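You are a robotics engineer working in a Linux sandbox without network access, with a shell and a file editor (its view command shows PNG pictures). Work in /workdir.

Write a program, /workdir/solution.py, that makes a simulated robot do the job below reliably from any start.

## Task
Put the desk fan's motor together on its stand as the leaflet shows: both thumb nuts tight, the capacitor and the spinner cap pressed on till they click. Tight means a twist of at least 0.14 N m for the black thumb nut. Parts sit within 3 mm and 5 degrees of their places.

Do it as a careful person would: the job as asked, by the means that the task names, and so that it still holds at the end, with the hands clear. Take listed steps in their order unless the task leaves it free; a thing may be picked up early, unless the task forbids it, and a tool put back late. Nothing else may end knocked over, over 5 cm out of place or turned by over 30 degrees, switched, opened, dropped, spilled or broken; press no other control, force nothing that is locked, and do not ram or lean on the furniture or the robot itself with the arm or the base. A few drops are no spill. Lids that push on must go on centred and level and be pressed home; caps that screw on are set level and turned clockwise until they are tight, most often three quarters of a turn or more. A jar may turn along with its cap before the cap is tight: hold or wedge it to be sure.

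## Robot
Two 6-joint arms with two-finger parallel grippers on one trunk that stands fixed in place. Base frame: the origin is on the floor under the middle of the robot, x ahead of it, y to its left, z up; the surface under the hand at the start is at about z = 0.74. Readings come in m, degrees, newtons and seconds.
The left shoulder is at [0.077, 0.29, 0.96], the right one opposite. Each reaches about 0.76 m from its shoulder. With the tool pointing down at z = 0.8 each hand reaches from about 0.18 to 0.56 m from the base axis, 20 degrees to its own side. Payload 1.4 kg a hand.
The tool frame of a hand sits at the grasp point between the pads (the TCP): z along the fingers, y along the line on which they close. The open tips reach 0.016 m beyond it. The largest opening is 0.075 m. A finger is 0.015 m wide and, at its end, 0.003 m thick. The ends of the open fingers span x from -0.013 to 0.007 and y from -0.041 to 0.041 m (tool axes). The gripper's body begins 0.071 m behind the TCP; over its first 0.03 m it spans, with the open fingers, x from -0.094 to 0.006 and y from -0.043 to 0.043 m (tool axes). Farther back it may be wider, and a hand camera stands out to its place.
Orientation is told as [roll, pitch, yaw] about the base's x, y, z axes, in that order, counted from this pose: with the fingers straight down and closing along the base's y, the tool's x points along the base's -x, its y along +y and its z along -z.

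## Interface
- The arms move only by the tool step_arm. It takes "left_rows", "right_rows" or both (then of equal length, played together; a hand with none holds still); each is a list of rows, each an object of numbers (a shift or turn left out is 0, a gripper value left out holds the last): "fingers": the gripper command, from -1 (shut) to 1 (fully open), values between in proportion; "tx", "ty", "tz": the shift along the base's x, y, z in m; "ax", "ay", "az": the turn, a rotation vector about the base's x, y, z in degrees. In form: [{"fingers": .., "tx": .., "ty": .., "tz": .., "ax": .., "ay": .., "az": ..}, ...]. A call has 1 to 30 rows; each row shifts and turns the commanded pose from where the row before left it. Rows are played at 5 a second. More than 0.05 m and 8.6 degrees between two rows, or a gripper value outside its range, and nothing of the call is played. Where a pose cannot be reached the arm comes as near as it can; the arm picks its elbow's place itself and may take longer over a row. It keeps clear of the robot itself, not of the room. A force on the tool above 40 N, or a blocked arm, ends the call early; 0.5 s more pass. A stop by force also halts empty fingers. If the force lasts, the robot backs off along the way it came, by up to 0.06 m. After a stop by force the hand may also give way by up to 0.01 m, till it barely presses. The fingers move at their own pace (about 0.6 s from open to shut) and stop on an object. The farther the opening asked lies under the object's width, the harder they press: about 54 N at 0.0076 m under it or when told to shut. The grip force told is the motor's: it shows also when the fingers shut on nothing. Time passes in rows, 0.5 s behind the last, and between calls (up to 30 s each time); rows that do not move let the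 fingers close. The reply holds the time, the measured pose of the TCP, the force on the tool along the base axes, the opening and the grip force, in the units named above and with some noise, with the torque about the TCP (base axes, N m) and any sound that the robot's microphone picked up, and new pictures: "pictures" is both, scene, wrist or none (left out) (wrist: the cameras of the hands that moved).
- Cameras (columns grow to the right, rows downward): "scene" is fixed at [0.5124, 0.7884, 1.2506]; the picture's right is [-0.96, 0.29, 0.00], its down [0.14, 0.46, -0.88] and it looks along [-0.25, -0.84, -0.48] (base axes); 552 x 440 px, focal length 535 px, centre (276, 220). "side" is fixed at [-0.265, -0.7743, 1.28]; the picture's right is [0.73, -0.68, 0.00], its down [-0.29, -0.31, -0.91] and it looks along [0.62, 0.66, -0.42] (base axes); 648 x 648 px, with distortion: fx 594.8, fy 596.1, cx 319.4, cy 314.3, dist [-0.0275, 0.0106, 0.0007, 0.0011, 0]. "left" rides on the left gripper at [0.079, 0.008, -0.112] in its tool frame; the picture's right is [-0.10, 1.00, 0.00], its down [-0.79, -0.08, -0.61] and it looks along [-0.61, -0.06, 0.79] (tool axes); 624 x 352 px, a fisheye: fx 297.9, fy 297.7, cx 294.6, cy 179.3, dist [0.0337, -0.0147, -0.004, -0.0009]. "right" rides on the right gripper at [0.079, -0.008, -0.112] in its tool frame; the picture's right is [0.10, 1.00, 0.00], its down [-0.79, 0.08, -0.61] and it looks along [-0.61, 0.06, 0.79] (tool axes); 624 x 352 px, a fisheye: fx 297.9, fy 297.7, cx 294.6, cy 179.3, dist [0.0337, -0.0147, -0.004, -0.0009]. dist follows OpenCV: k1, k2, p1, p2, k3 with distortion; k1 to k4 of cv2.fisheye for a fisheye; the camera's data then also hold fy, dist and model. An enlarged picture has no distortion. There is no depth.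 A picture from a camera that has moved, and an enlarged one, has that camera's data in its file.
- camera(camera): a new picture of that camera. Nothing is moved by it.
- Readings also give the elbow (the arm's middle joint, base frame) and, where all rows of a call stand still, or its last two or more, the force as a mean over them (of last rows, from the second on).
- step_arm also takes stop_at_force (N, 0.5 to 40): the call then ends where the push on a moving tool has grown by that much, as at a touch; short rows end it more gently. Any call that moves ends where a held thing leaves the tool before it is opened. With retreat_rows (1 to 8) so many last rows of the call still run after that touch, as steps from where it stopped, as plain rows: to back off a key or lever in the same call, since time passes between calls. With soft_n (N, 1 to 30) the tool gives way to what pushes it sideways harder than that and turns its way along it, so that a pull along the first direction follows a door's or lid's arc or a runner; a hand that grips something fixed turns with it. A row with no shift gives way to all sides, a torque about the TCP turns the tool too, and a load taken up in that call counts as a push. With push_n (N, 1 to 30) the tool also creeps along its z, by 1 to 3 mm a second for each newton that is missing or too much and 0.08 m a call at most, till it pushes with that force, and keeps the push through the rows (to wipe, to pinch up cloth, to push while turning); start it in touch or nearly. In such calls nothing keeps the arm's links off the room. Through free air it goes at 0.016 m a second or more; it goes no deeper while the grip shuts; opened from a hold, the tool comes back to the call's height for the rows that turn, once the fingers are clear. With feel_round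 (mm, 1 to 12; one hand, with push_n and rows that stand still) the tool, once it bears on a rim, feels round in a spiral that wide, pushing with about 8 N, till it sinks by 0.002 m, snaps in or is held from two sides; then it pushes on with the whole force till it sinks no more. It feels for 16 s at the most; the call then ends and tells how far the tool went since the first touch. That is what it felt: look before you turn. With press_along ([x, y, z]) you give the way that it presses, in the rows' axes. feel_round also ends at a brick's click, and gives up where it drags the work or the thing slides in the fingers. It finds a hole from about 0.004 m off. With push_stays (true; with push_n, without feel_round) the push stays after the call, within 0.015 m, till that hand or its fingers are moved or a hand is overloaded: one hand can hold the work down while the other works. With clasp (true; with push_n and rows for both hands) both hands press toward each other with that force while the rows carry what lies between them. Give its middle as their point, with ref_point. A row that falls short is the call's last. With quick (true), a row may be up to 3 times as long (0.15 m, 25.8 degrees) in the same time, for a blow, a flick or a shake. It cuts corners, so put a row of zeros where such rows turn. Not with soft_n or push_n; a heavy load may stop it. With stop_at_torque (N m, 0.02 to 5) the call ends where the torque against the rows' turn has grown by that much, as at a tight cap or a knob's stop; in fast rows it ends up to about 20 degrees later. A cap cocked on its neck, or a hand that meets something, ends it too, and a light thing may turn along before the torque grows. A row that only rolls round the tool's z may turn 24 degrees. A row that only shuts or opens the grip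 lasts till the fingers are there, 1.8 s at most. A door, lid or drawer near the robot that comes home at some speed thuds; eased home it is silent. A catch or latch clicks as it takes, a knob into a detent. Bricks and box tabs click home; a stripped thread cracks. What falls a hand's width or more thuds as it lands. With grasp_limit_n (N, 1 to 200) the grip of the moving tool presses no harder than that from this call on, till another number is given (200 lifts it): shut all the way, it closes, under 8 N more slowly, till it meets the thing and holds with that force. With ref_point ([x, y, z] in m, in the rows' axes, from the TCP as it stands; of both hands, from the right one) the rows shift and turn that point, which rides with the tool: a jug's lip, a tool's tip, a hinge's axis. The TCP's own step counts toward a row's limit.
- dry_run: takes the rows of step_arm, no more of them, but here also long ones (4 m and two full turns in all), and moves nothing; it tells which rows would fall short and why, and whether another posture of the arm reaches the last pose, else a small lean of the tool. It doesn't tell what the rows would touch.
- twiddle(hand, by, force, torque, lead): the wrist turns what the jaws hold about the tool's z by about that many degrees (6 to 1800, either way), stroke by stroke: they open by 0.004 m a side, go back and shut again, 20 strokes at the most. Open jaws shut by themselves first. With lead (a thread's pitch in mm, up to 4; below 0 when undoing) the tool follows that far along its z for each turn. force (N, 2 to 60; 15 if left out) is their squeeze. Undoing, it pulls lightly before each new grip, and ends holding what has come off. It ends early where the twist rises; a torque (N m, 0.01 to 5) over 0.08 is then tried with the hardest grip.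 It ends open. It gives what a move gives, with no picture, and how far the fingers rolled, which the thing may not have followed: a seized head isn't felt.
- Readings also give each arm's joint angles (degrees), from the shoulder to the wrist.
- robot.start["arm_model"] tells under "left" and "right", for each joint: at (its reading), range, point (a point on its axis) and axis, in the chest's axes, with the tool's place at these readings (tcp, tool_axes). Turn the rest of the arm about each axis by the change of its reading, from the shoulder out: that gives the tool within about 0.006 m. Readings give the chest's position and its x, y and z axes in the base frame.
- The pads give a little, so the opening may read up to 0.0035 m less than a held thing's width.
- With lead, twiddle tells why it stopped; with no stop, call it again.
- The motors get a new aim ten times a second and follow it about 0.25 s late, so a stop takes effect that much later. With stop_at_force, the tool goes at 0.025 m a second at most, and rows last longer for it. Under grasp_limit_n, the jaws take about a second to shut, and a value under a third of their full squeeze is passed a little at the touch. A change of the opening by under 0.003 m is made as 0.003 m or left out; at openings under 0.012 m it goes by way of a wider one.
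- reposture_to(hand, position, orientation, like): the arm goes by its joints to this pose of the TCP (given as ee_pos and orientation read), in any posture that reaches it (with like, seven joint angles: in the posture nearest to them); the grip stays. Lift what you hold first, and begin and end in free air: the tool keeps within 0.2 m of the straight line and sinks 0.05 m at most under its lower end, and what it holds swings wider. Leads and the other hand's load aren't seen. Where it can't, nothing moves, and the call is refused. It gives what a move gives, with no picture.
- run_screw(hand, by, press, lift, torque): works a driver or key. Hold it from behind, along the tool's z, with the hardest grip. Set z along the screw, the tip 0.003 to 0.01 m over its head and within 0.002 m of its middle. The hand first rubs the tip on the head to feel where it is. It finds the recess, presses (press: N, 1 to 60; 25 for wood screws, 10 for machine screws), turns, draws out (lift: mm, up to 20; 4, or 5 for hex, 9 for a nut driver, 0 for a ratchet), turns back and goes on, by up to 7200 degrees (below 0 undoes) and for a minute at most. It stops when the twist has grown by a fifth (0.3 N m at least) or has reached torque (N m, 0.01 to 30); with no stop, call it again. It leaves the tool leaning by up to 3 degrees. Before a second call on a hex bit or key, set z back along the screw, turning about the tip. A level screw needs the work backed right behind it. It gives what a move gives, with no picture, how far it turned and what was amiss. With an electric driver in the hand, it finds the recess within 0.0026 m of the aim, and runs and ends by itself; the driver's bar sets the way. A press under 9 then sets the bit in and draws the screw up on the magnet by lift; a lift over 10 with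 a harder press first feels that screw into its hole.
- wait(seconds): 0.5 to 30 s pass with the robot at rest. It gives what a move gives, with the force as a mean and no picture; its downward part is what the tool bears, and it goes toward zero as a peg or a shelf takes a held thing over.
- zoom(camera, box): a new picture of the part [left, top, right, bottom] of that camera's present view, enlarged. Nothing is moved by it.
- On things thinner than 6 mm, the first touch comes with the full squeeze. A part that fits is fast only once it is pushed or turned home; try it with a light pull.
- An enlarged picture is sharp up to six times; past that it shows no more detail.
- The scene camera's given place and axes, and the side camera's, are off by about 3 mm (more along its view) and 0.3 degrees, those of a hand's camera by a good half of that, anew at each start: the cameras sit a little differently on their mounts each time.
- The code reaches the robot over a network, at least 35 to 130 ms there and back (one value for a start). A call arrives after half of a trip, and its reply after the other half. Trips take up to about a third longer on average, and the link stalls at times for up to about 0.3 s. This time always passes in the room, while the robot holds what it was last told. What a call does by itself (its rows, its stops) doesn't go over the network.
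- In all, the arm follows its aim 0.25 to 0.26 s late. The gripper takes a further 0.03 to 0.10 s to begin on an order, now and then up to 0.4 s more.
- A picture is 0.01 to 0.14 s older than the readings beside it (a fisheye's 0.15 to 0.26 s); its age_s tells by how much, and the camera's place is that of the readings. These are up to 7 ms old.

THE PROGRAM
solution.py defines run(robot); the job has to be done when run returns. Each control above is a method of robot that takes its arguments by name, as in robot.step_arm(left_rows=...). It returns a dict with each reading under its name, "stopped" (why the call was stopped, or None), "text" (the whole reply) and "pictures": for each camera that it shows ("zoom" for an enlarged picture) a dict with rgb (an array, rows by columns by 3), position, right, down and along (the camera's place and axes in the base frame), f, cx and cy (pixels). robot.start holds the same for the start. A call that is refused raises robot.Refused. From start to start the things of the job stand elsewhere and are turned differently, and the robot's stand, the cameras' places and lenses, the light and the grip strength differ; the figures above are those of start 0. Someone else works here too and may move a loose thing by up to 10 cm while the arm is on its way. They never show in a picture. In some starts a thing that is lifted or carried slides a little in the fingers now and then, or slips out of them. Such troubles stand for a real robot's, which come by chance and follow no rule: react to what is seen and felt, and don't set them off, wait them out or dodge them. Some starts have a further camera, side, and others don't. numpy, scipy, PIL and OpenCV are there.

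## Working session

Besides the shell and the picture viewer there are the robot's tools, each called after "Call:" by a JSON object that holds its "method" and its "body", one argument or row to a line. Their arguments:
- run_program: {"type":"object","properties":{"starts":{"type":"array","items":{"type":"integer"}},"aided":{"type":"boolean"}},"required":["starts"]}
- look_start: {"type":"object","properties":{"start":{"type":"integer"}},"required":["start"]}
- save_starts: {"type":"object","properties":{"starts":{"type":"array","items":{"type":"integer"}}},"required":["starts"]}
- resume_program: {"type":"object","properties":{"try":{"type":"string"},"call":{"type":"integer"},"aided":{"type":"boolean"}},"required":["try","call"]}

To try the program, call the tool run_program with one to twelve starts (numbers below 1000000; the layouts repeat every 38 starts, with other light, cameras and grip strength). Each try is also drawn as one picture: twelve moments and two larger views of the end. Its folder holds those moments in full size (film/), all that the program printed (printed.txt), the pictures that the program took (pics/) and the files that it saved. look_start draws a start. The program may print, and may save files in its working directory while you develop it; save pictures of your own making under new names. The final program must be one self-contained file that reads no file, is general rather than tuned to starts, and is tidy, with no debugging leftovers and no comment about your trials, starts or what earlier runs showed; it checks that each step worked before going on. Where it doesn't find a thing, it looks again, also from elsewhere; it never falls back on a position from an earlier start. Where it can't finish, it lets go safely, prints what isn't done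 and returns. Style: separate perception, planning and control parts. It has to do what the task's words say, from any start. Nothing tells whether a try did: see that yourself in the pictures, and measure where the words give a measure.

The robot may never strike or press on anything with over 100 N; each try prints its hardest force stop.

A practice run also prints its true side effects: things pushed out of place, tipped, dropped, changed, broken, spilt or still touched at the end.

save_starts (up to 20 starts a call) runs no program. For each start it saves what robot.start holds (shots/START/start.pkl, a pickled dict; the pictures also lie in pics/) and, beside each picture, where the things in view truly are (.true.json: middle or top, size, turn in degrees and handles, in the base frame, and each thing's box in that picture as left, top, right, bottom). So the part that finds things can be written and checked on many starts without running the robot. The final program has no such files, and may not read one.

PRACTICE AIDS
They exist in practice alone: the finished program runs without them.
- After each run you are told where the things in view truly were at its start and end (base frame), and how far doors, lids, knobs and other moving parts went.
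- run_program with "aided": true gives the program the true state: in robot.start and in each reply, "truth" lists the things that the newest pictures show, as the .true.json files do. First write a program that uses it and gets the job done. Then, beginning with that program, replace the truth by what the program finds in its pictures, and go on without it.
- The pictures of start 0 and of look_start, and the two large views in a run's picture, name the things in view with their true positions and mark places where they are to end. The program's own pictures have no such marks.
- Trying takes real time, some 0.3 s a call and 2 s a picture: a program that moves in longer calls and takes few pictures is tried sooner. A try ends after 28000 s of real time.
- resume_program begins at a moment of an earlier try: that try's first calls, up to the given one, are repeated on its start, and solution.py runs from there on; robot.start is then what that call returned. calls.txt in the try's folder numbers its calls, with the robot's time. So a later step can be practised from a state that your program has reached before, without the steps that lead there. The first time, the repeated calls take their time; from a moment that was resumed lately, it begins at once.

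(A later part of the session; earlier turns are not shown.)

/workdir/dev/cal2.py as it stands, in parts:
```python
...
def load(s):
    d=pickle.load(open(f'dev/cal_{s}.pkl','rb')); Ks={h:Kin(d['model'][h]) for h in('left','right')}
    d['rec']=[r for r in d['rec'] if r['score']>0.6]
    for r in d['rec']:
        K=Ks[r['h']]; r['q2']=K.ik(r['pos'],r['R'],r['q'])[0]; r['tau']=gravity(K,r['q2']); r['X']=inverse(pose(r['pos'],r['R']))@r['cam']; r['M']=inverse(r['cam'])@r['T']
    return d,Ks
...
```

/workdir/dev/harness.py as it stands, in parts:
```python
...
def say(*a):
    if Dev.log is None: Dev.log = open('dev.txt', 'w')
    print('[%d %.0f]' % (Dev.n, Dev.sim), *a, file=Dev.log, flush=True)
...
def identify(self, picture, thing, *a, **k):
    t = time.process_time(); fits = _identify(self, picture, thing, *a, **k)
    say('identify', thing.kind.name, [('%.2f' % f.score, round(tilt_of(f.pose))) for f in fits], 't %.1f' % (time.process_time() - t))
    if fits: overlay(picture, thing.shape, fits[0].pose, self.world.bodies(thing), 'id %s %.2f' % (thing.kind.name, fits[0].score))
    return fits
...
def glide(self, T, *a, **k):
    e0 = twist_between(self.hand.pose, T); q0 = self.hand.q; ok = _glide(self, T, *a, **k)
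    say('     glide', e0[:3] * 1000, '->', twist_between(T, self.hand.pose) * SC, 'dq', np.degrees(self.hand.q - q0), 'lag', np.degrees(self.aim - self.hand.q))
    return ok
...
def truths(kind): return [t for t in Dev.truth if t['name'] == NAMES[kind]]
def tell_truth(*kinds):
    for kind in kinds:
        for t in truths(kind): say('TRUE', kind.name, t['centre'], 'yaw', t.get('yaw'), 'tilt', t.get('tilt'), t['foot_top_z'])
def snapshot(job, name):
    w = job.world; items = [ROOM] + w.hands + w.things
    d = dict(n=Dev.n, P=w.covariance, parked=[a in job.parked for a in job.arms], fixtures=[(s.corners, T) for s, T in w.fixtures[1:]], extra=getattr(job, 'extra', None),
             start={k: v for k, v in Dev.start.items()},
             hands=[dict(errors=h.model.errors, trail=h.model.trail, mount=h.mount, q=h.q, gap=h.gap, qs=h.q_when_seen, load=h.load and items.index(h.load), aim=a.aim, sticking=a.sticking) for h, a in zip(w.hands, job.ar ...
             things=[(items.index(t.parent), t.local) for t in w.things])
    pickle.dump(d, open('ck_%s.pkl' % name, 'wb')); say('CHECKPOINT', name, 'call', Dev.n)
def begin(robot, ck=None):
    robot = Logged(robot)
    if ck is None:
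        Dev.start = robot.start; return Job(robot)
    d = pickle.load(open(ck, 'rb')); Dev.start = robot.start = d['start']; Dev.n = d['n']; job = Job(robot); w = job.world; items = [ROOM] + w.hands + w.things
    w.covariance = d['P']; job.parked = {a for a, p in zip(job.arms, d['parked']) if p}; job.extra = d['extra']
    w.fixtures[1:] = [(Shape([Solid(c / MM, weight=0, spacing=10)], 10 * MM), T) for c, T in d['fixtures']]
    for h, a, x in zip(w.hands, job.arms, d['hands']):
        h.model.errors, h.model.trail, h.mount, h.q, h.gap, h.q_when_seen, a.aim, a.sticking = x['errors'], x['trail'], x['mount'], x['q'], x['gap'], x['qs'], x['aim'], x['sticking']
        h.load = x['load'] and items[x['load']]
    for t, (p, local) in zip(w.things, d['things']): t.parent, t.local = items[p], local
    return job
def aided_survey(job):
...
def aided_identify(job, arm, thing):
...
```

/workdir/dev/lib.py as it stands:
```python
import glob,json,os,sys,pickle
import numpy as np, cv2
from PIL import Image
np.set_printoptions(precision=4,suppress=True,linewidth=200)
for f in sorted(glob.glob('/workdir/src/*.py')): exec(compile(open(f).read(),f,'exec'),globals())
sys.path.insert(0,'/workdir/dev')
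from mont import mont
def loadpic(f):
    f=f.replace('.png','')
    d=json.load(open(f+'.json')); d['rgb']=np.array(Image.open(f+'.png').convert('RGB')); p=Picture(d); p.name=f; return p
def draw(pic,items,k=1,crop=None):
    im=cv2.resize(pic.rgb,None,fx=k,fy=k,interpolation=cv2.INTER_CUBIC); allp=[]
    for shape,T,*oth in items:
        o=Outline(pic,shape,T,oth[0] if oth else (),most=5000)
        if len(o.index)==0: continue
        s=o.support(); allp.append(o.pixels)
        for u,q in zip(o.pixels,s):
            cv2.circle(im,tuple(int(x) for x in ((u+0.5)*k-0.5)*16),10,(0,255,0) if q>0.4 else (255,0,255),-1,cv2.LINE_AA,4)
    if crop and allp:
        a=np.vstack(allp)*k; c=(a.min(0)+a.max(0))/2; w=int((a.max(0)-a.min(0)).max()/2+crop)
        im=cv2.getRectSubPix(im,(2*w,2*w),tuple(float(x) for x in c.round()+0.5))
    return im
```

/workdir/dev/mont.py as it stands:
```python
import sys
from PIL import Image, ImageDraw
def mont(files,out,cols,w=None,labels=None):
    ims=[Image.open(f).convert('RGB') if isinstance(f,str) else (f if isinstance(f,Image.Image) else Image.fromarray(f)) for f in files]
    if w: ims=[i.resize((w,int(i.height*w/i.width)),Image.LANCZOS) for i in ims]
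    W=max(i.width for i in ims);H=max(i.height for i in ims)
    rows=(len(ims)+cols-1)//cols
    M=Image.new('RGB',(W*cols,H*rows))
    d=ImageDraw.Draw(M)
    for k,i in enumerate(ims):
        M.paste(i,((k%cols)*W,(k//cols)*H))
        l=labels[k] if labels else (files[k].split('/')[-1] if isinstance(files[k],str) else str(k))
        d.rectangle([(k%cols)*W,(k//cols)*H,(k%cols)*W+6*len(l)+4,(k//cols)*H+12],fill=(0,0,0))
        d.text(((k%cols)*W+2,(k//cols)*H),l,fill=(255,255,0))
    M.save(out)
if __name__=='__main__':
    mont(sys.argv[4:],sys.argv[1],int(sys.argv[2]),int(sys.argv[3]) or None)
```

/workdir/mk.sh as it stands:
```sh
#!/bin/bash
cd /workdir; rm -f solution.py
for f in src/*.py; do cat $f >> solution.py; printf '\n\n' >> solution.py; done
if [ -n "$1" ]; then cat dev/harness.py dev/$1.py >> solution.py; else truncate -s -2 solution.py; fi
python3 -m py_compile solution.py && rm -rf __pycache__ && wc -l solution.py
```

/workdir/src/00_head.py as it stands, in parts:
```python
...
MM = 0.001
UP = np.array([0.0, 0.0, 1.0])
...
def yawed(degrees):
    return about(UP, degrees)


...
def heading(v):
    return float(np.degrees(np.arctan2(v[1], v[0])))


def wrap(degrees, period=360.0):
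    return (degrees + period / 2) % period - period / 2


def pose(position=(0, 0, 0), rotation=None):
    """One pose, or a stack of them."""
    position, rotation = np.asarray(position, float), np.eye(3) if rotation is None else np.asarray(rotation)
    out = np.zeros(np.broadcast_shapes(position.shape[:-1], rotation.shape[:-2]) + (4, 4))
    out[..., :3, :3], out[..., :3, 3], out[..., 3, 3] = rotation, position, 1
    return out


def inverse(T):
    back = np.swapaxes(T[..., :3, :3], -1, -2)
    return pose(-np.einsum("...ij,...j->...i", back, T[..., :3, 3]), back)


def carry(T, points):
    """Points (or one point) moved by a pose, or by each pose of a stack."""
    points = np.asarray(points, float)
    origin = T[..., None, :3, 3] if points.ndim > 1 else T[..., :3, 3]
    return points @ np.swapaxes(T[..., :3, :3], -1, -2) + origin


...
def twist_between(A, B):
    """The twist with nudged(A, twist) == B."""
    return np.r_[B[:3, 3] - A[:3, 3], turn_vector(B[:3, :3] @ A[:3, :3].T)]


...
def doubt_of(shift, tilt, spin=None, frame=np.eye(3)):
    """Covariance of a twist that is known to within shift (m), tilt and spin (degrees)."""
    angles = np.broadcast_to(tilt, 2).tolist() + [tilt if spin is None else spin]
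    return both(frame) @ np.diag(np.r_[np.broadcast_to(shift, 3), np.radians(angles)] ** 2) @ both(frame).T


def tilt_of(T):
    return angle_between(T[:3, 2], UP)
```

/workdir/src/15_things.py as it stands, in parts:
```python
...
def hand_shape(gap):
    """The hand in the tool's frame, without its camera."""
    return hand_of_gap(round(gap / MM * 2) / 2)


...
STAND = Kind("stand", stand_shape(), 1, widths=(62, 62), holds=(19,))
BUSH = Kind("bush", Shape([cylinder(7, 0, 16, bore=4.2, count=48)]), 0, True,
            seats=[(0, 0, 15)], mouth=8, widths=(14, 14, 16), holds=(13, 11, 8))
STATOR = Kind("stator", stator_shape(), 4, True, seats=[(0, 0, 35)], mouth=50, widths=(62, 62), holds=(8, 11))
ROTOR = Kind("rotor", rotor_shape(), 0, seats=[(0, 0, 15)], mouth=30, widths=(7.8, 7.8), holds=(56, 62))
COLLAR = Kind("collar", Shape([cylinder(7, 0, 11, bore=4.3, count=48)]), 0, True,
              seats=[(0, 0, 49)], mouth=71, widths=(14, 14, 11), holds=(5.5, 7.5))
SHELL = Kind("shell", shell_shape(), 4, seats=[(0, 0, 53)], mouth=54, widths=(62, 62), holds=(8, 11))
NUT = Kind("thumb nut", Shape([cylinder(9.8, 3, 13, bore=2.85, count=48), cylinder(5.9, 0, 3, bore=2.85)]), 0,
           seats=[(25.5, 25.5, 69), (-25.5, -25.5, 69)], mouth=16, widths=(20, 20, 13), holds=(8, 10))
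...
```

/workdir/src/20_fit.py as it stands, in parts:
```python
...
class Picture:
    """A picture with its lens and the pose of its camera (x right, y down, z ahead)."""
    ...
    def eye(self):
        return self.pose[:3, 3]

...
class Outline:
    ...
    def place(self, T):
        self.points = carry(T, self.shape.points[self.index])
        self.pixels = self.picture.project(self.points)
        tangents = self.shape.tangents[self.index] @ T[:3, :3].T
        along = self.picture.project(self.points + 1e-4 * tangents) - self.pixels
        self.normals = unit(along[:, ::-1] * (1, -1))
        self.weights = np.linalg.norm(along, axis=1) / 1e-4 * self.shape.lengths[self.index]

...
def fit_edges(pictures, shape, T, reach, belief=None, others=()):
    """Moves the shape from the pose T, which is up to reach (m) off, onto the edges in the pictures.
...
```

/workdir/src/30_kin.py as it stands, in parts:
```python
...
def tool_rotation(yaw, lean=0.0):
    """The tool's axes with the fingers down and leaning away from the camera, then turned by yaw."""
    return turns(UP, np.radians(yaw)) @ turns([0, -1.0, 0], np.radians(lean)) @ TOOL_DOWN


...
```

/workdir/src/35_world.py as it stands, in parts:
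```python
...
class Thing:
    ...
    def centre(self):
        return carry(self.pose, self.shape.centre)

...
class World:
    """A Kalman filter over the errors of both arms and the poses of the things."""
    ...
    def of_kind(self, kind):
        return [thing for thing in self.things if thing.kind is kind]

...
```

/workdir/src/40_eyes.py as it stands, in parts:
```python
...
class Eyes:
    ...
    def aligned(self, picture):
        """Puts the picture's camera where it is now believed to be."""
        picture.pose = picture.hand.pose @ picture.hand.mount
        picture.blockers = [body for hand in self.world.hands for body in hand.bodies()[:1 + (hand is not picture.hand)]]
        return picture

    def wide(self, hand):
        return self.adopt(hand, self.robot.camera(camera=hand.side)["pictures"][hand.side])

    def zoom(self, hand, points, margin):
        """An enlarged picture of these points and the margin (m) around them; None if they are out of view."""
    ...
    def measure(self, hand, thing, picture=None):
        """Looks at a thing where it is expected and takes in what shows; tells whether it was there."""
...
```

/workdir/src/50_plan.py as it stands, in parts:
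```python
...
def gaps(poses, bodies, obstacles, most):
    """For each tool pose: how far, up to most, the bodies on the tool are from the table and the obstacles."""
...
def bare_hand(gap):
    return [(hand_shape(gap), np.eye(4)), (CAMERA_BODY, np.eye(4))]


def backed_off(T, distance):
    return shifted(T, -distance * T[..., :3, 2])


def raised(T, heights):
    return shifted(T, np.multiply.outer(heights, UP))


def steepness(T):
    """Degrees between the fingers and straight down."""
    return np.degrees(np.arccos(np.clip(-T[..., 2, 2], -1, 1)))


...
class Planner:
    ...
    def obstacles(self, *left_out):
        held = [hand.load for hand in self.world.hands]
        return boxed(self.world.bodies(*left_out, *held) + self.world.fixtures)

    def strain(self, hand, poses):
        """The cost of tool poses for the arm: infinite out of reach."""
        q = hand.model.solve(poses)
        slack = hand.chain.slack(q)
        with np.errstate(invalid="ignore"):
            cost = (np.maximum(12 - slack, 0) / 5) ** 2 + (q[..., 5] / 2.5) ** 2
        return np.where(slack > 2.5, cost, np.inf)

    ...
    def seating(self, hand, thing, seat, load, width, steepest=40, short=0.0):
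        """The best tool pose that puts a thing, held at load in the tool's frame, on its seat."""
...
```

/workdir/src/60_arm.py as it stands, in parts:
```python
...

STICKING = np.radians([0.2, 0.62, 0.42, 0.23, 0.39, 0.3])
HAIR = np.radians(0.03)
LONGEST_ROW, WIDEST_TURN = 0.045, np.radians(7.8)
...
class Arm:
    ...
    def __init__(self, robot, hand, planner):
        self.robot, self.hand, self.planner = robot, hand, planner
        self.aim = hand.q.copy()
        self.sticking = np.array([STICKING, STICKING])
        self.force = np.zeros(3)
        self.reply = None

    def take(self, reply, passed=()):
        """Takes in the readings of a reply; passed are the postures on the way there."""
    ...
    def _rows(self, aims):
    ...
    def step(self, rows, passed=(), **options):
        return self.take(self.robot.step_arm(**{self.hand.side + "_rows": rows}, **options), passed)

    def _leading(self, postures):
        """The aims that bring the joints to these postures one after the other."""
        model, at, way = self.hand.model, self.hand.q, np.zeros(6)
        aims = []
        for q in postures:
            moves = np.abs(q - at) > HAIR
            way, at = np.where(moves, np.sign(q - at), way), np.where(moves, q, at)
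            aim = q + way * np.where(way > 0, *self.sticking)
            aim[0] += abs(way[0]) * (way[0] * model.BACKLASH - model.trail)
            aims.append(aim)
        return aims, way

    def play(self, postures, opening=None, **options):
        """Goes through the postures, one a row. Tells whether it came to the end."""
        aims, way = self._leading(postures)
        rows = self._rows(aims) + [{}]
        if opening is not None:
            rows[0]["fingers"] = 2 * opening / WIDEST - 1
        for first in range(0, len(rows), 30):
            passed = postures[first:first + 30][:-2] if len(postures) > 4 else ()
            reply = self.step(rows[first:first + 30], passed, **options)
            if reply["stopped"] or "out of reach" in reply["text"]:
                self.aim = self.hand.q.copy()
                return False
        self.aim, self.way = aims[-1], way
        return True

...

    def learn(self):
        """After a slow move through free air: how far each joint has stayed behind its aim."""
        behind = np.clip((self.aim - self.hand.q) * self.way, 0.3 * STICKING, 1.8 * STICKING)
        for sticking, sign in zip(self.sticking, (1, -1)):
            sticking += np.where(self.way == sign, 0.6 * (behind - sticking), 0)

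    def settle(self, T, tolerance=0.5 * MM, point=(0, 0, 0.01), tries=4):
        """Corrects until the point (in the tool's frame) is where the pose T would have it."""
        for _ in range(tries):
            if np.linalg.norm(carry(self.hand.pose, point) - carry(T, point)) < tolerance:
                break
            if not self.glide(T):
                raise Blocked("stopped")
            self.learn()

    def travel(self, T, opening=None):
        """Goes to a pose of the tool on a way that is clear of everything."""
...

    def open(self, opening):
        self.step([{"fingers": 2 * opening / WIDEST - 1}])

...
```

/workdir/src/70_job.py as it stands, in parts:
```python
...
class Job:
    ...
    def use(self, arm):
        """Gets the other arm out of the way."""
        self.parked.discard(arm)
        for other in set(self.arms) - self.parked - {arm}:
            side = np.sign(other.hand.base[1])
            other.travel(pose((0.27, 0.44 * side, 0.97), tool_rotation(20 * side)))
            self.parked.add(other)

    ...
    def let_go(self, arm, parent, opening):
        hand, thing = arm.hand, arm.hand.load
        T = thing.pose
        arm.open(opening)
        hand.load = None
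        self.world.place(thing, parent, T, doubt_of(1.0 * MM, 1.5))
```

```bash
cd /workdir && python3 - <<'E'
s=open('src/60_arm.py').read()
s=s.replace('STICKING = np.radians([0.2, 0.62, 0.42, 0.23, 0.39, 0.3])\nHAIR = np.radians(0.03)','STICKING = np.radians([0.19, 0.56, 0.33, 0.12, 0.26, 0.2])\nHAIR = np.radians(0.06)')
s=s.replace('''        self.sticking = np.array([STICKING, STICKING])
''','')
s=s.replace("aim = q + way * np.where(way > 0, *self.sticking)","aim = q + way * STICKING")
s=s.replace("        return aims, way\n","        return aims\n").replace("aims, way = self._leading(postures)","aims = self._leading(postures)").replace("self.aim, self.way = aims[-1], way","self.aim = aims[-1]")
a=s.index("    def learn(self):"); b=s.index("    def settle(")
s=s[:a]+s[b:]
s=s.replace("            self.learn()\n","")
s=s.replace("    def open(self, opening):",'''    def relax(self):
        """Takes the aim back to where the arm is, so that it presses on nothing."""
        self.step(self._rows([self.hand.q]) + [{}], ())
        self.aim = self.relaxed

    def open(self, opening):'''.replace("self.step(self._rows([self.hand.q]) + [{}], ())\n        self.aim = self.relaxed","rows, self.aim = self._rows([self.hand.q]), self.hand.q\n        self.step(rows)"))
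open('src/60_arm.py','w').write(s)
s=open('dev/harness.py').read()
s=s.replace(", sticking=a.sticking)",")").replace(", a.aim, a.sticking = ",", a.aim = ").replace(", x['aim'], x['sticking']",", x['aim']")
open('dev/harness.py','w').write(s)
E
cat > dev/ins.py <<'E'
def offset(job, thing, seat):
    T = inverse(job.world.stand.pose @ seat) @ thing.pose
    if T[2, 2] < 0: T = T @ thing.kind.flip
    return T
def tell(job, thing, seat, tag):
    T = offset(job, thing, seat); say('OFFSET', tag, T[:3, 3] * 1000, 'tilt %.2f spin %.2f' % (tilt_of(T), wrap(heading(T[:3, 0]), 360 / (thing.kind.fold or 1))))
def fetch(job, arm, thing, seat, newtons=30, short=0.0, steepest=40):
    w, e, P, h = job.world, job.eyes, job.planner, arm.hand
    aided_identify(job, arm, thing)
    g = job.take(arm, thing, lambda load, width: P.seating(h, thing, seat, load, width, steepest, short), newtons)
    say('grasp', thing.kind.name, g.cost, steepness(g.pose), thing.local[:3, 3] * 1000)
    arm.glide(raised(h.pose, 40 * MM)); e.measure(h, thing)
    r = P.seating(h, thing, seat, thing.local, g.width, steepest, short)
    alike = inverse(w.stand.pose @ seat) @ r.pose @ thing.local
    goal = lambda height: raised(w.stand.pose @ seat @ alike, height) @ inverse(thing.local)
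    arm.travel(goal(thing.kind.mouth + 14 * MM)); e.measure(h, w.stand); e.measure(h, thing); tell(job, thing, seat, 'hover')
    arm.glide(goal(thing.kind.mouth + 3 * MM), 4 * MM); arm.settle(goal(thing.kind.mouth + 3 * MM), 0.9 * MM, thing.local[:3, 3]); tell(job, thing, seat, 'believed')
    e.measure(h, w.stand); e.measure(h, thing); tell(job, thing, seat, 'seen')
    return goal, r
def lower(job, arm, thing, seat, goal, heights):
    for z in heights:
        arm.glide(goal(z * MM), 2.5 * MM); tell(job, thing, seat, 'down to %s' % z)
        if offset(job, thing, seat)[2, 3] > (z + 2.5) * MM: return False
    return True
def feel(job, arm, thing, seat, n=8, width=4):
    arm.step([{}] * 5, push_n=n, feel_round=width, press_along=[0, 0, -1]); arm.aim = arm.hand.q; tell(job, thing, seat, 'felt')
def release(job, arm, thing, seat, r):
    w, e, h = job.world, job.eyes, arm.hand
    T = offset(job, thing, seat); job.let_go(arm, w.stand, r.opening)
    w.place(thing, w.stand, w.stand.pose @ seat @ pose(rotation=yawed(heading(T[:3, 0]))), doubt_of((.0007, .0007, .0015), 1.5))
    arm.glide(raised(h.pose, 35 * MM)); e.measure(h, w.stand); e.measure(h, thing); tell(job, thing, seat, 'released'); tell_truth(thing.kind, STAND)
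    arm.glide(raised(h.pose, 20 * MM))
E
cat dev/ins.py - > dev/x3.py <<'E'
@guarded
def run(robot):
    job = begin(robot, '/workdir/runs/008_start0/ck_moved.pkl'); w, e, P = job.world, job.eyes, job.planner; L, R = job.arms
    for arm, kind, short, hs in ((L, BUSH, 0, (4, 0)), (R, STATOR, 0, (44, 30, 10, 0)), (L, ROTOR, 0, (26, 18, 10, 0)), (L, COLLAR, 0.012, (64, 40, 28, 12)), (R, SHELL, 0, (48, 34, 24, 12, 0))):
        th = w.of_kind(kind)[0]; seat = kind.seats[0]
        goal, r = fetch(job, arm, th, seat, 30, short); snapshot(job, 'over_' + kind.name)
        for z in hs:
            if not lower(job, arm, th, seat, goal, [z]): feel(job, arm, th, seat)
        e.measure(arm.hand, w.stand); e.measure(arm.hand, th); tell(job, th, seat, 'seen')
        release(job, arm, th, seat, r); snapshot(job, 'after_' + kind.name)
E
./mk.sh x3
```

```text
1609 solution.py
```

Call:
{"method": "resume_program", "body": {
  "try": "008_start0",
  "call": 46,
  "aided": true
}}

```text
start 0: the program ran to its end; ended at 103 s after 9 calls; force stops 0; side effects: none; picture: runs/010_start0/film.png
truly, at the start (base frame, m): blue motor stand middle [0.4, -0.017, 0.783], turned 69.0 degrees; bronze bush middle [0.361, 0.157, 0.756], turned 90.0 degrees; wound stator middle [0.252, -0.223, 0.763], turned 100.0 degrees; rotor with its shaft middle [0.455, 0.225, 0.804], turned -90.0 degrees; red fibre collar middle [0.433, 0.322, 0.746], turned -2.0 degrees; front motor shell middle [0.2, -0.393, 0.755], turned -174.0 degrees; teal fan blade middle [0.427, -0.38, 0.761], turned 163.0 degrees; black thumb nut middle [0.373, 0.288, 0.754], turned 81.0 degrees; black thumb nut middle [0.325, 0.189, 0.754], turned -90.0 degrees; yellow run capacitor middle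 [0.26, 0.189, 0.76], turned -90.0 degrees; white spinner cap middle [0.224, 0.306, 0.754], turned 163.0 degrees; small fan parts board middle [0.36, 0.225, 0.752], turned -90.0 degrees; large fan parts board middle [0.365, -0.339, 0.744], turned -94.0 degrees; fan motor leaflet middle [0.651, -0.118, 0.873], turned -91.0 degrees; red t-shirt middle [0.641, 0.239, 0.772], its own corners (two of the hem, then the upper outer ends) [[0.637, 0.318, 0.741], [0.645, 0.246, 0.741], [0.543, 0.19, 0.741], [0.718, 0.294, 0.741]], the middle of its top edge [0.619, 0.155, 0.745], 20% lying open; steel test chassis middle [0.53, 0.1, 1.391], turned -90.0 degrees
truly, at the end (base frame, m): blue motor stand middle [0.371, 0.034, 0.783], turned 113.0 degrees; bronze bush middle [0.361, 0.157, 0.756], turned 90.0 degrees; wound stator middle [0.252, -0.223, 0.763], turned 100.0 degrees; rotor with its shaft middle [0.455, 0.225, 0.804], turned -90.0 degrees; red fibre collar middle [0.433, 0.322, 0.746], turned -2.0 degrees; front motor shell middle [0.2, -0.393, 0.755], turned -174.0 degrees; teal fan blade middle [0.427, -0.38, 0.761], turned 163.0 degrees; black thumb nut middle [0.373, 0.288, 0.754], turned 81.0 degrees; black thumb nut middle [0.325, 0.189, 0.754], turned -90.0 degrees; yellow run capacitor middle [0.26, 0.189, 0.76], turned -90.0 degrees; white spinner cap middle [0.224, 0.306, 0.754], turned 163.0 degrees; small fan parts board middle [0.36, 0.225, 0.752], turned -90.0 degrees; large fan parts board middle [0.365, -0.339, 0.744], turned -94.0 degrees; red t-shirt middle [0.641, 0.239, 0.772], its own corners (two of the hem, then the upper outer ends) [[0.637, 0.318, 0.741], [0.645, 0.246, 0.741], [0.543, 0.19, 0.741], [0.718, 0.294, 0.741]], the middle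 of its top edge [0.619, 0.155, 0.745], 20% lying open; fan motor leaflet middle [0.651, -0.118, 0.873], turned -91.0 degrees; mug middle [0.02, -0.71, 0.847], turned 110.0 degrees
Traceback (most recent call last):
  File "solution.py", line 1564, in run
    try: body(robot)
         ~~~~^^^^^^^
  File "solution.py", line 1605, in run
    goal, r = fetch(job, arm, th, seat, 30, short); snapshot(job, 'over_' + kind.name)
              ~~~~~^^^^^^^^^^^^^^^^^^^^^^^^^^^^^^^
  File "solution.py", line 1577, in fetch
    g = job.take(arm, thing, lambda load, width: P.seating(h, thing, seat, load, width, steepest, short), newtons)
  File "solution.py", line 1439, in take
    raise Setback("missed")
<run_path>.Setback: missed

calls 55 sim 102.6 real 43 cpu 18
```

```bash
cd /workdir && cut -c1-220 runs/010_start0/dev.txt | head -22; ls runs/010_start0/ov; python3 dev/mont.py v/a.png 2 500 runs/010_start0/ov/*.jpg
```

```text
[47 80]    step l 9  [337.8 159.2 873.6] F [1.5, -1.0, -0.1] M [0.05, 0.02, 0.04] g 73.6  
[48 80] identify bush [('0.93', 1), ('0.93', 1), ('0.81', 1), ('0.64', 61), ('0.48', 5), ('0.41', 28), ('0.33', 81), ('0.19', 7)] t 1.9
[48 80] identified bush [352.6  159.64 761.1 ] 0.7651560885950591
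[48 80] TRUE bush [0.361, 0.157, 0.756] yaw 90.0 tilt 0 [0.748, 0.764]
[49 95]    step l 4  [356.5 143.8 812.1] F [-1.6, 1.6, 1.0] M [-0.07, -0.05, 0.02] g 26.1  
[50 95] match bush score 0.93 share 1.00 inn [ 0.45 -0.74 -2.11 -0.05  0.06  9.18] sd [ 1.18  0.85  1.21  0.61  0.6  19.54] t 0.8
[51 98]    step l 3  [355.7 145.9 797.7] F [0.4, -0.4, 0.9] M [0.01, 0.02, 0.05] g 26.1  
[51 98]      glide [  1.19   1.77 -13.38] -> [-1.93 -0.55 -0.82  0.07  0.42 -0.17] dq [-0.41  2.16  0.58 -2.   -0.16 -0.26] lag [-0.37  0.37  0.32 -0.34  0.13 -0.21]
[52 99]    step l 4  [357.7 147.1 779.9] F [0.3, 0.2, 1.2] M [0.0, -0.01, 0.01] g 26.1  
[52 99]      glide [  2.14   0.62 -17.18] -> [-0.25  0.62 -0.62  0.15  0.14  0.23] dq [-0.26  2.4   1.   -3.62  0.2   0.14] lag [-0.13  0.4   0.38 -0.21  0.19 -0.16]
[53 100]    step l 2  [357.7 144.8 780. ] F [2.9, -2.0, -0.4] M [0.02, 0.03, 0.02] g 26.1  
[53 100]      glide [ 0.25 -0.62  0.62] -> [ 0.37 -0.39 -0.66 -0.13 -0.15  0.16] dq [ 0.29 -0.14  0.17 -0.42 -0.12 -0.01] lag [ 0.2  -0.58 -0.12  0.22 -0.22 -0.35]
[54 101]    step l 2  [357.6 145.6 780.9] F [-1.5, 1.3, 0.2] M [-0.01, 0.0, -0.01] g 26.1  
[54 101]      glide [-0.37  0.39  0.66] -> [ 0.06 -0.08  0.34  0.01  0.11 -0.02] dq [-0.09  0.03 -0.28  0.55 -0.   -0.19] lag [ 0.1  -0.05 -0.16 -0.1   0.05 -0.16]
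[55 103]    step l 1 {'grasp_limit_n': 30} [358.3 145.5 780.9] F [0.4, 0.3, -0.6] M [-0.02, 0.01, 0.01] g 0.0  
[55 103] Traceback (most recent call last):
  File "solution.py", line 1564, in run
    try: body(robot)
         ~~~~^^^^^^^
  File "solution.py", line 1605, in run
    goal, r = fetch(job, arm, th, seat, 30, short); snapshot(job, 'over_' + kind.name)
              ~~~~~^^^^^^^^^^^^^^^^^^^^^^^^^^^^^^^
048_001.jpg
050_002.jpg
```

View /workdir/v/a.png

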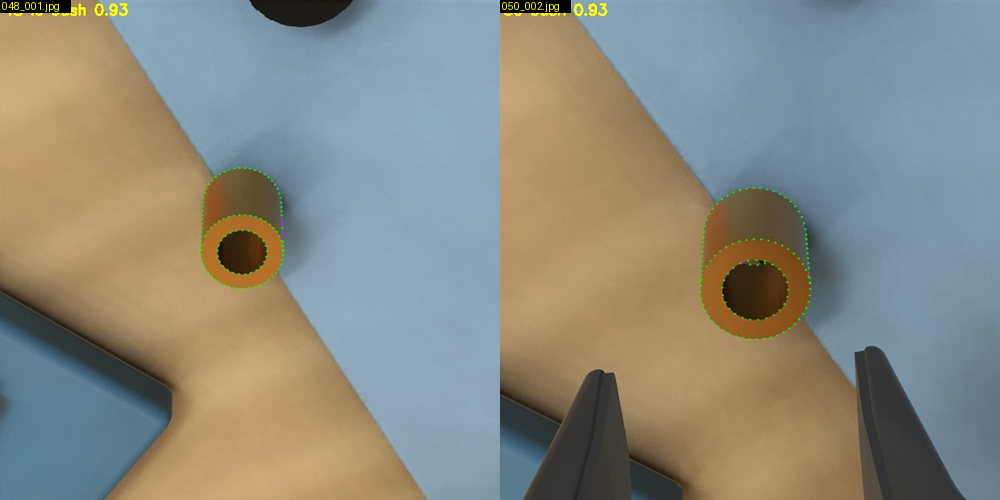

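```bash
cd /workdir && ls runs/010_start0/film runs/010_start0/pics | head -40; cat dev/m_parts.py | sed -n 1,40p; python3 -c "
import pickle
for n in ('bush','collar','nut','capac'): print(n,pickle.load(open(f'dev/{n}.pkl','rb'))[0])"
```

```text
runs/010_start0/film:
00_77s.png
01_77s.png
02_95s.png
03_95s.png
04_95s.png
05_95s.png
06_101s.png
07_101s.png
08_101s.png
09_101s.png
10_103s.png
11_103s.png

runs/010_start0/pics:
060_zoom.json
060_zoom.png
062_zoom.json
062_zoom.png
065_zoom.json
065_zoom.png
from ba import *
P='runs/005_start0/pics/'
def dome(p):
    return [(p['R']*np.cos(a),p['h1']+(p['h']-p['h1'])*np.sin(a)) for a in np.radians([0,15,30,45,60,75,88])]
def sq(v): return [(x*v,y*v) for x in(1,-1) for y in (1,-1)]
M={
'bush':(dict(R=7,r=4.3,h=16),lambda p:Shape([cylinder(p['R'],0,p['h'],bore=p['r'],count=48)]),['r','h'],['026','030','033'],[0.361,0.157,0.748],np.eye(3)),
'nut':(dict(R=10,r=2.9,h=13),lambda p:Shape([cylinder(p['R'],0,p['h'],bore=p['r'],count=48)]),['r','h'],['038','041','045'],[0.373,0.288,0.748],np.eye(3)),
'capac':(dict(a=7,b=18,h=25,r=1),lambda p:Shape([rounded_box((-p['a'],p['a']),(-p['b'],p['b']),(0,p['h']),p['r'])]),['a','h','r'],['050','053','057'],[0.26,0.189,0.748],yawed(-90)),
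'collar':(dict(R=7,r=4.4,h=11),lambda p:Shape([cylinder(p['R'],0,p['h'],bore=p['r'],count=48)]),['r','h'],['073','076','080'],[0.433,0.322,0.747],about([1,0,0],90)),
'rotor':(dict(R=17,z0=12,z1=32,s=4,z2=70,t=3,h=105,ch=1),lambda p:Shape([cylinder(p['R'],p['z0'],p['z1'],count=48),cylinder(p['s'],p['z1'],p['z2']),lathe([(p['t'],p['z2']),(p['t'],p['h']-p['ch']),(p['t']-p['ch'],p['h'])])]),['z0','z1','s','z2','t','ch'],['084','088','091'],[0.455,0.225,0.752],np.eye(3)),
'stator':(dict(H=31,c=5,h=20,b=18.5,o=25.5,r=3.2),lambda p:Shape([slab(p['H'],p['c'],0,p['h'],holes=[(x,y,p['r']) for x,y in sq(p['o'])]+[(0,0,p['b'])]),cylinder(27,p['h'],p['h']+7,bore=20,weight=0)]),['c','h','b','o','r'],['097','101','105','108'],[0.252,-0.223,0.753],about([0,1,0],0)@yawed(100)),
'shell':(dict(H=31,c=5,z0=12,z1=15,o=25.5,r=3.2,b=4.5,B=9,z2=21,v=18,vr=3.5,L=5.5,w0=6),lambda p:Shape([slab(p['H'],p['c'],p['z0'],p['z1'],holes=[(x,y,p['r']) for x,y in sq(p['o'])]+[(p['v']*np.cos(a),p['v']*np.sin(a),p['vr']) for a in np.radians(np.arange(8)*45+22.5)]),cylinder(p['B'],p['z1'],p['z2'],bore=p['b'])]+[cylinder(p['L'],0,p['z0'],x,y) for x,y in sq(p['o'])]+[box((-21,21),(s*29.2,s*31),(p['w0'],p['z0'])) for s in(1,-1)]+[box((s*29.2,s*31),(-21,21),(p['w0'],p['z0'])) for s in(1,-1)]),['c','z0','z1','o','r','b','B','v','vr','L','w0'],['112','115','118'],[0.2,-0.393,0.745],yawed(-174)),
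'hub':(dict(R=15,r=3.2,h=26),lambda p:Shape([cylinder(p['R'],0,p['h'],bore=p['r'],count=48)]),['r','R'],['122','125','129','132'],[0.427,-0.38,0.748],np.eye(3)),
}
if __name__=='__main__':
  out=[];res={}
  for n in sys.argv[1:]:
    par,build,free,ids,c,R=M[n]; sh=build(par); pics=[loadpic(P+i+'_zoom') for i in ids]; Ts=[]
    for p in pics:
        T=pose(c,R)
        tl=[np.eye(3)]+[about([np.cos(a),np.sin(a),0],t) for t in ((8,16) if n in('stator','shell') else (6,)) for a in np.radians(np.arange(0,360,45))]
        gs=[pose(p.eye+(T[:3,3]-p.eye)*s,yawed(a)@t@T[:3,:3]) for s in (0.88,0.92,0.96,1,1.04) for t in tl for a in ((-4,0,4) if n in('stator','shell') else (0,))]
        cs=slide_outlines(p,sh,gs,0.04,grain=0.0007,keep=8)
        fs=[fit_edges([p],sh,g,0.003) for g in cs]; print(n,[round(f.score,2) for f in fs])
        Ts.append(max(fs,key=lambda f:f.score).pose)
    par,Ts=ba(build,par,pics,Ts,free,iters=9,width=(6,5,4,3,2,1.2,0.8))
    sh=build(par); out+=[draw(p,[(sh,T)],2,20) for p,T in zip(pics,Ts)][:4]
    pickle.dump((par,Ts),open(f'dev/{n}.pkl','wb'))
  mont(out,'v/m1.png',5,380)
bush {'R': 7, 'r': np.float64(4.202490727528274), 'h': np.float64(15.775669778372057)}
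collar {'R': 7, 'r': np.float64(4.32684903086632), 'h': np.float64(11.117826983335247)}
nut {'R': 10, 'r': np.float64(2.8708284101316934), 'h': np.float64(10.327576900197117)}
capac {'a': np.float64(7.010061674512866), 'b': 18, 'h': np.float64(25.093638441585465), 'r': np.float64(1.6272907648522397)}
```

View /workdir/runs/010_start0/film.png

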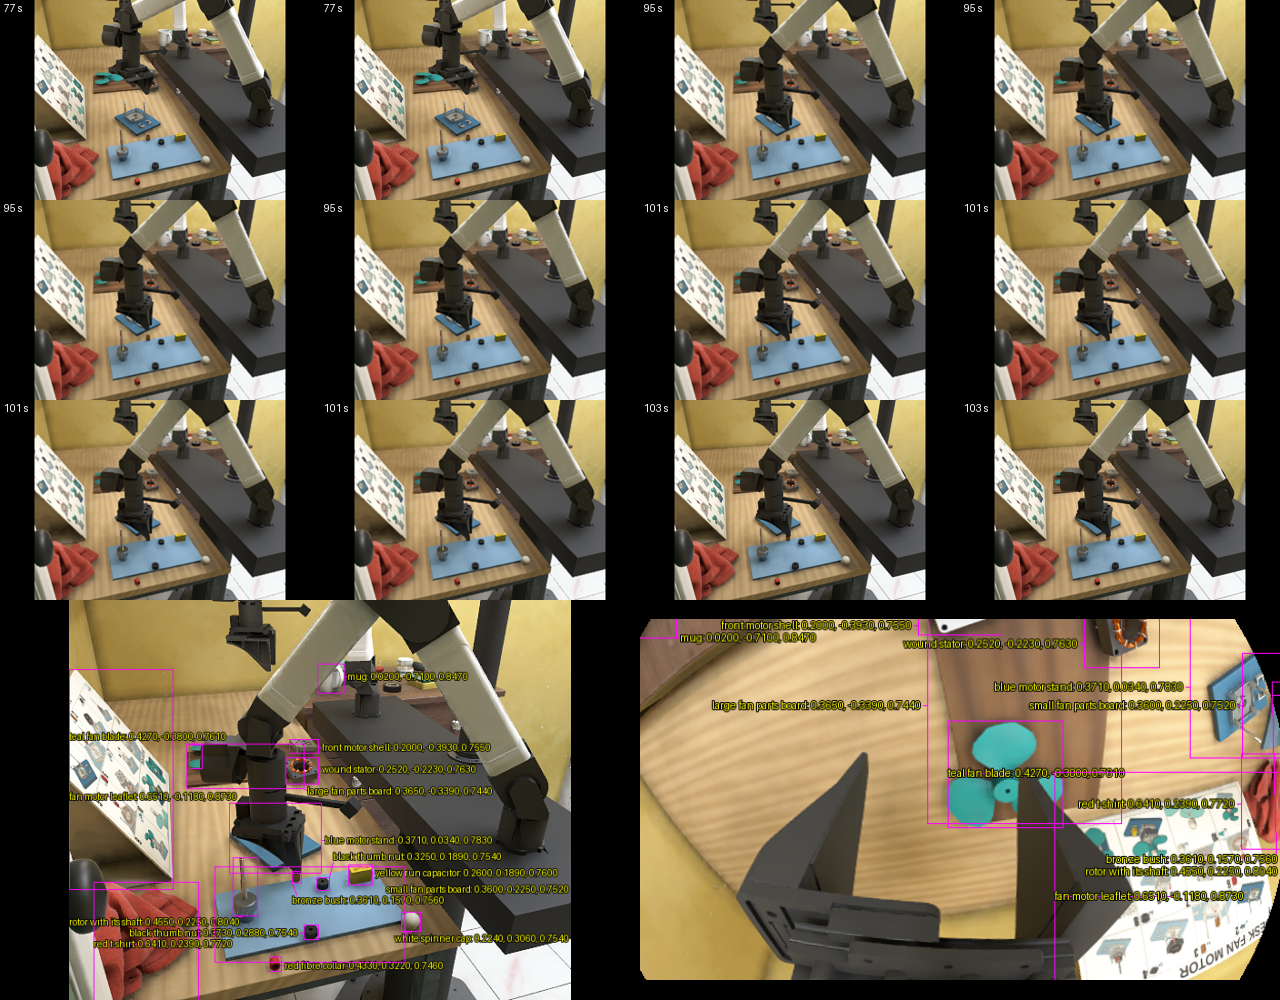

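```bash
cd /workdir && ls runs/008_start0/pics | head -8; cat > dev/t_cal.py <<'E'
from lib import *
SC=np.r_[[1000]*3,[57.3]*3]; np.set_printoptions(precision=2)
st=pickle.load(open('shots/0/start.pkl','rb')); w=World(st); e=Eyes(None,w); out=[]
fs=sorted(glob.glob('runs/008_start0/pics/*_zoom.png'))[:2]
for h,f in zip(w.hands,fs):
    for p in (loadpic(f),Picture(st['pictures'][h.side])):
        T=p.pose@inverse(h.told_mount); sh=hand_shape(h.gap)
        for sd in (0.2,1):
            fit=fit_edges([p],sh,T,.005,(T,np.linalg.inv(doubt_of(.002,sd))))
            print(h.side,sd,fit.score,(twist_between(np.eye(4),inverse(T)@fit.pose))*SC)
        out.append(draw(p,[(sh,fit.pose)],2 if p.fisheye else 1.5))
mont(out[:3],'v/a.png',1,1000)
E
python3 dev/t_cal.py
```

```text
000_left.json
000_left.png
000_right.json
000_right.png
000_scene.json
000_scene.png
000_side.json
000_side.png
left 0.2 0.54101337274389 [ 0.25 -0.26  1.02  0.05 -0.69  0.39]
left 1 0.6723802054110164 [-0.29 -0.28  1.08  0.31 -3.65 -0.02]
left 0.2 0.7968422298645568 [ 0.58 -0.36 -0.38  0.1  -0.09 -0.  ]
left 1 0.811140808751202 [ 0.44 -0.21 -0.38  0.36 -0.31  0.34]
right 0.2 0.5168616240872957 [ 0.91  1.18  0.14 -0.09 -0.65 -0.11]
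right 1 0.6552773311852385 [ 0.43  1.26  0.22 -0.26 -3.49  0.45]
right 0.2 0.7549453043302334 [ 1.09  0.95 -1.26 -0.2  -0.08  0.09]
right 1 0.7550135669127505 [ 0.97  0.9  -1.24 -0.4  -0.26 -0.08]
```

View /workdir/v/a.png

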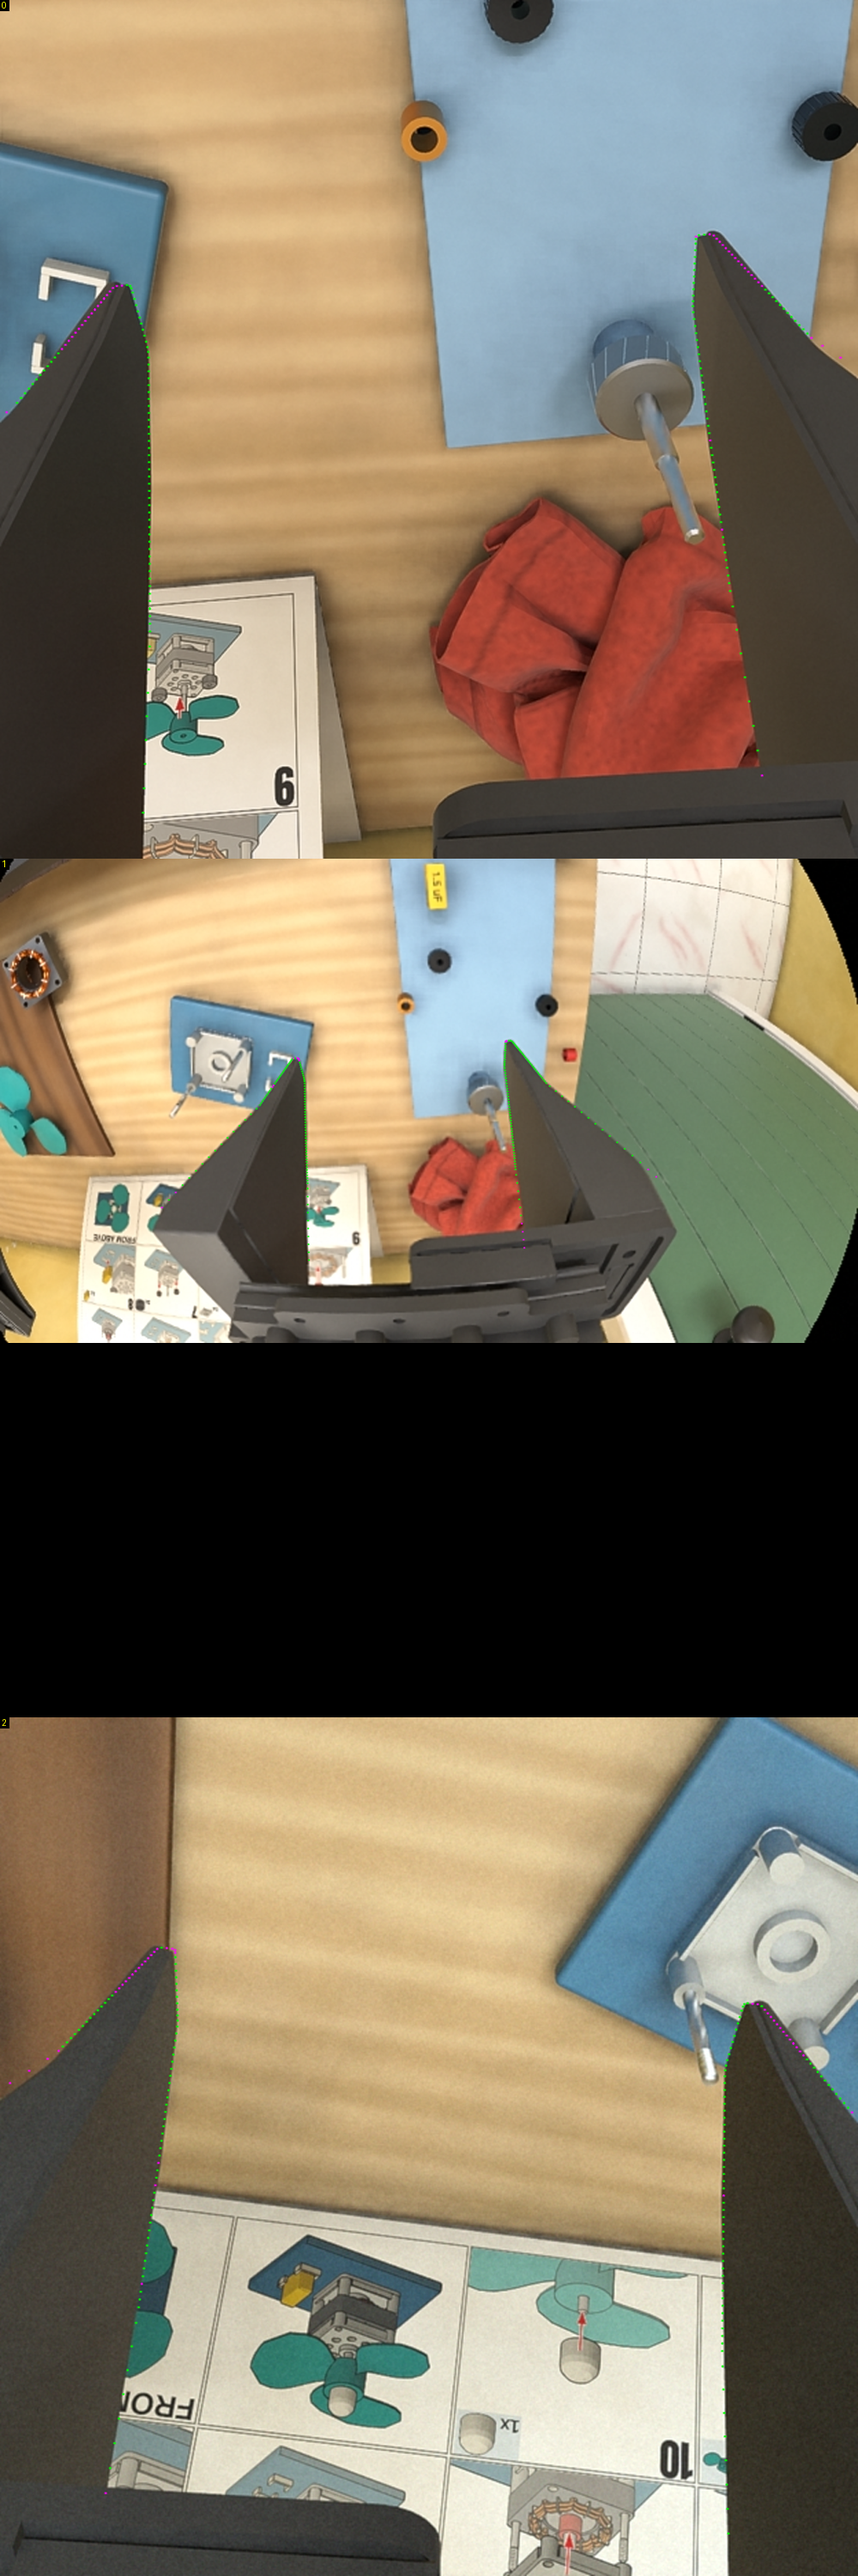

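```bash
cd /workdir && cat > dev/x4.py <<'E'
@guarded
def run(robot):
    job = begin(robot); w, e, P = job.world, job.eyes, job.planner; L, R = job.arms
    old = [h.mount for h in w.hands]; cal = Eyes.calibrate
    def calibrate(self, hand):
        cal(self, hand); hand.mount = hand.told_mount; p = self.wide(hand); p.blockers = []
        fit = fit_edges([p], hand_shape(hand.gap), hand.pose, 5 * MM, (hand.pose, np.linalg.inv(doubt_of(2 * MM, 0.15)))); hand.mount = inverse(fit.pose) @ p.pose; return fit
    Eyes.calibrate = calibrate
    aided_survey(job); rec = []; rng = np.random.default_rng(1)
    def keep(p): return dict(rgb=p.rgb, pose=e.aligned(p).pose, focal=p.focal, centre=p.centre, tool=p.hand.pose, gap=p.hand.gap)
    for th in w.parts:
        if th.kind.tumbles and truths(th.kind)[0]['tilt'] > 2 and th.kind is not NUT: continue
        arm = job.arms[int(th.centre[1] < 0)]; h = arm.hand; job.use(arm); c = th.centre; out = heading(c - h.base); board = w.boards[job.arms.index(arm)]
        for dist, yaw, lean in ((0.11, 0, 10), (0.05, 50, 5), (0.04, -50, 15)):
            T = backed_off(pose(c + UP * th.shape.radius * (th.kind is ROTOR), tool_rotation(out + yaw, lean)), dist)
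            if not np.isfinite(P.strain(h, T)) or gaps(T[None], bare_hand(h.gap), P.obstacles(), 0.02)[0] < 0.01: continue
            try: arm.travel(T)
            except Blocked: continue
            p = e.wide(h); e.measure(h, board, p); e.measure(h, w.stand, p)
            p = e.zoom(h, [c], th.shape.radius + 6 * MM); f = e.identify(p, th, c, 8 * MM)[0]
            rec.append(dict(kind=th.kind.name, fit=f.pose, score=f.score, pic=keep(p), truth=min(truths(th.kind), key=lambda t: np.linalg.norm(t['centre'] - c))))
            say('REC', th.kind.name, f.pose[:3, 3] * 1000, tilt_of(f.pose), rec[-1]['truth']['centre'], rec[-1]['truth']['foot_top_z'])
    pickle.dump(rec, open('rec.pkl', 'wb'))
    for arm in job.arms:
        h = arm.hand; job.use(arm); board = w.boards[job.arms.index(arm)]
        spots = [carry(board.pose, (x, y, 0.008)) for x in np.arange(-.08, .01, .01) for y in np.arange(-.04, .05, .01)]
        spots = [pose(c + UP * 0.03, tool_rotation(0)) for c in spots]; room = gaps(np.array(spots), bare_hand(0.01), P.obstacles(board), 0.05); T = spots[int(np.argmax(room))]
        arm.travel(raised(T, 0.02), 0.02); arm.open(0.0); p = e.wide(h); e.measure(h, board, p); e.measure(h, w.stand, p); arm.glide(raised(T, -0.006))
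        for k in range(7):
            arm.step([{'tz': -0.003}, {}, {}]); say('TOUCH', carry(h.pose, (0.001, 0, 0.016)) * 1000)
        arm.step([{'tz': 0.021}]); arm.glide(raised(T, 0.03))
        for g in (0.02, 0.04, 0.075):
            arm.open(g); e.zoom(h, carry(h.pose, [(0.007, s * (g / 2 + .005), z) for s in (1, -1) for z in (0.016, 0)]), 8 * MM)
E
./mk.sh x4
```

```text
1600 solution.py
```

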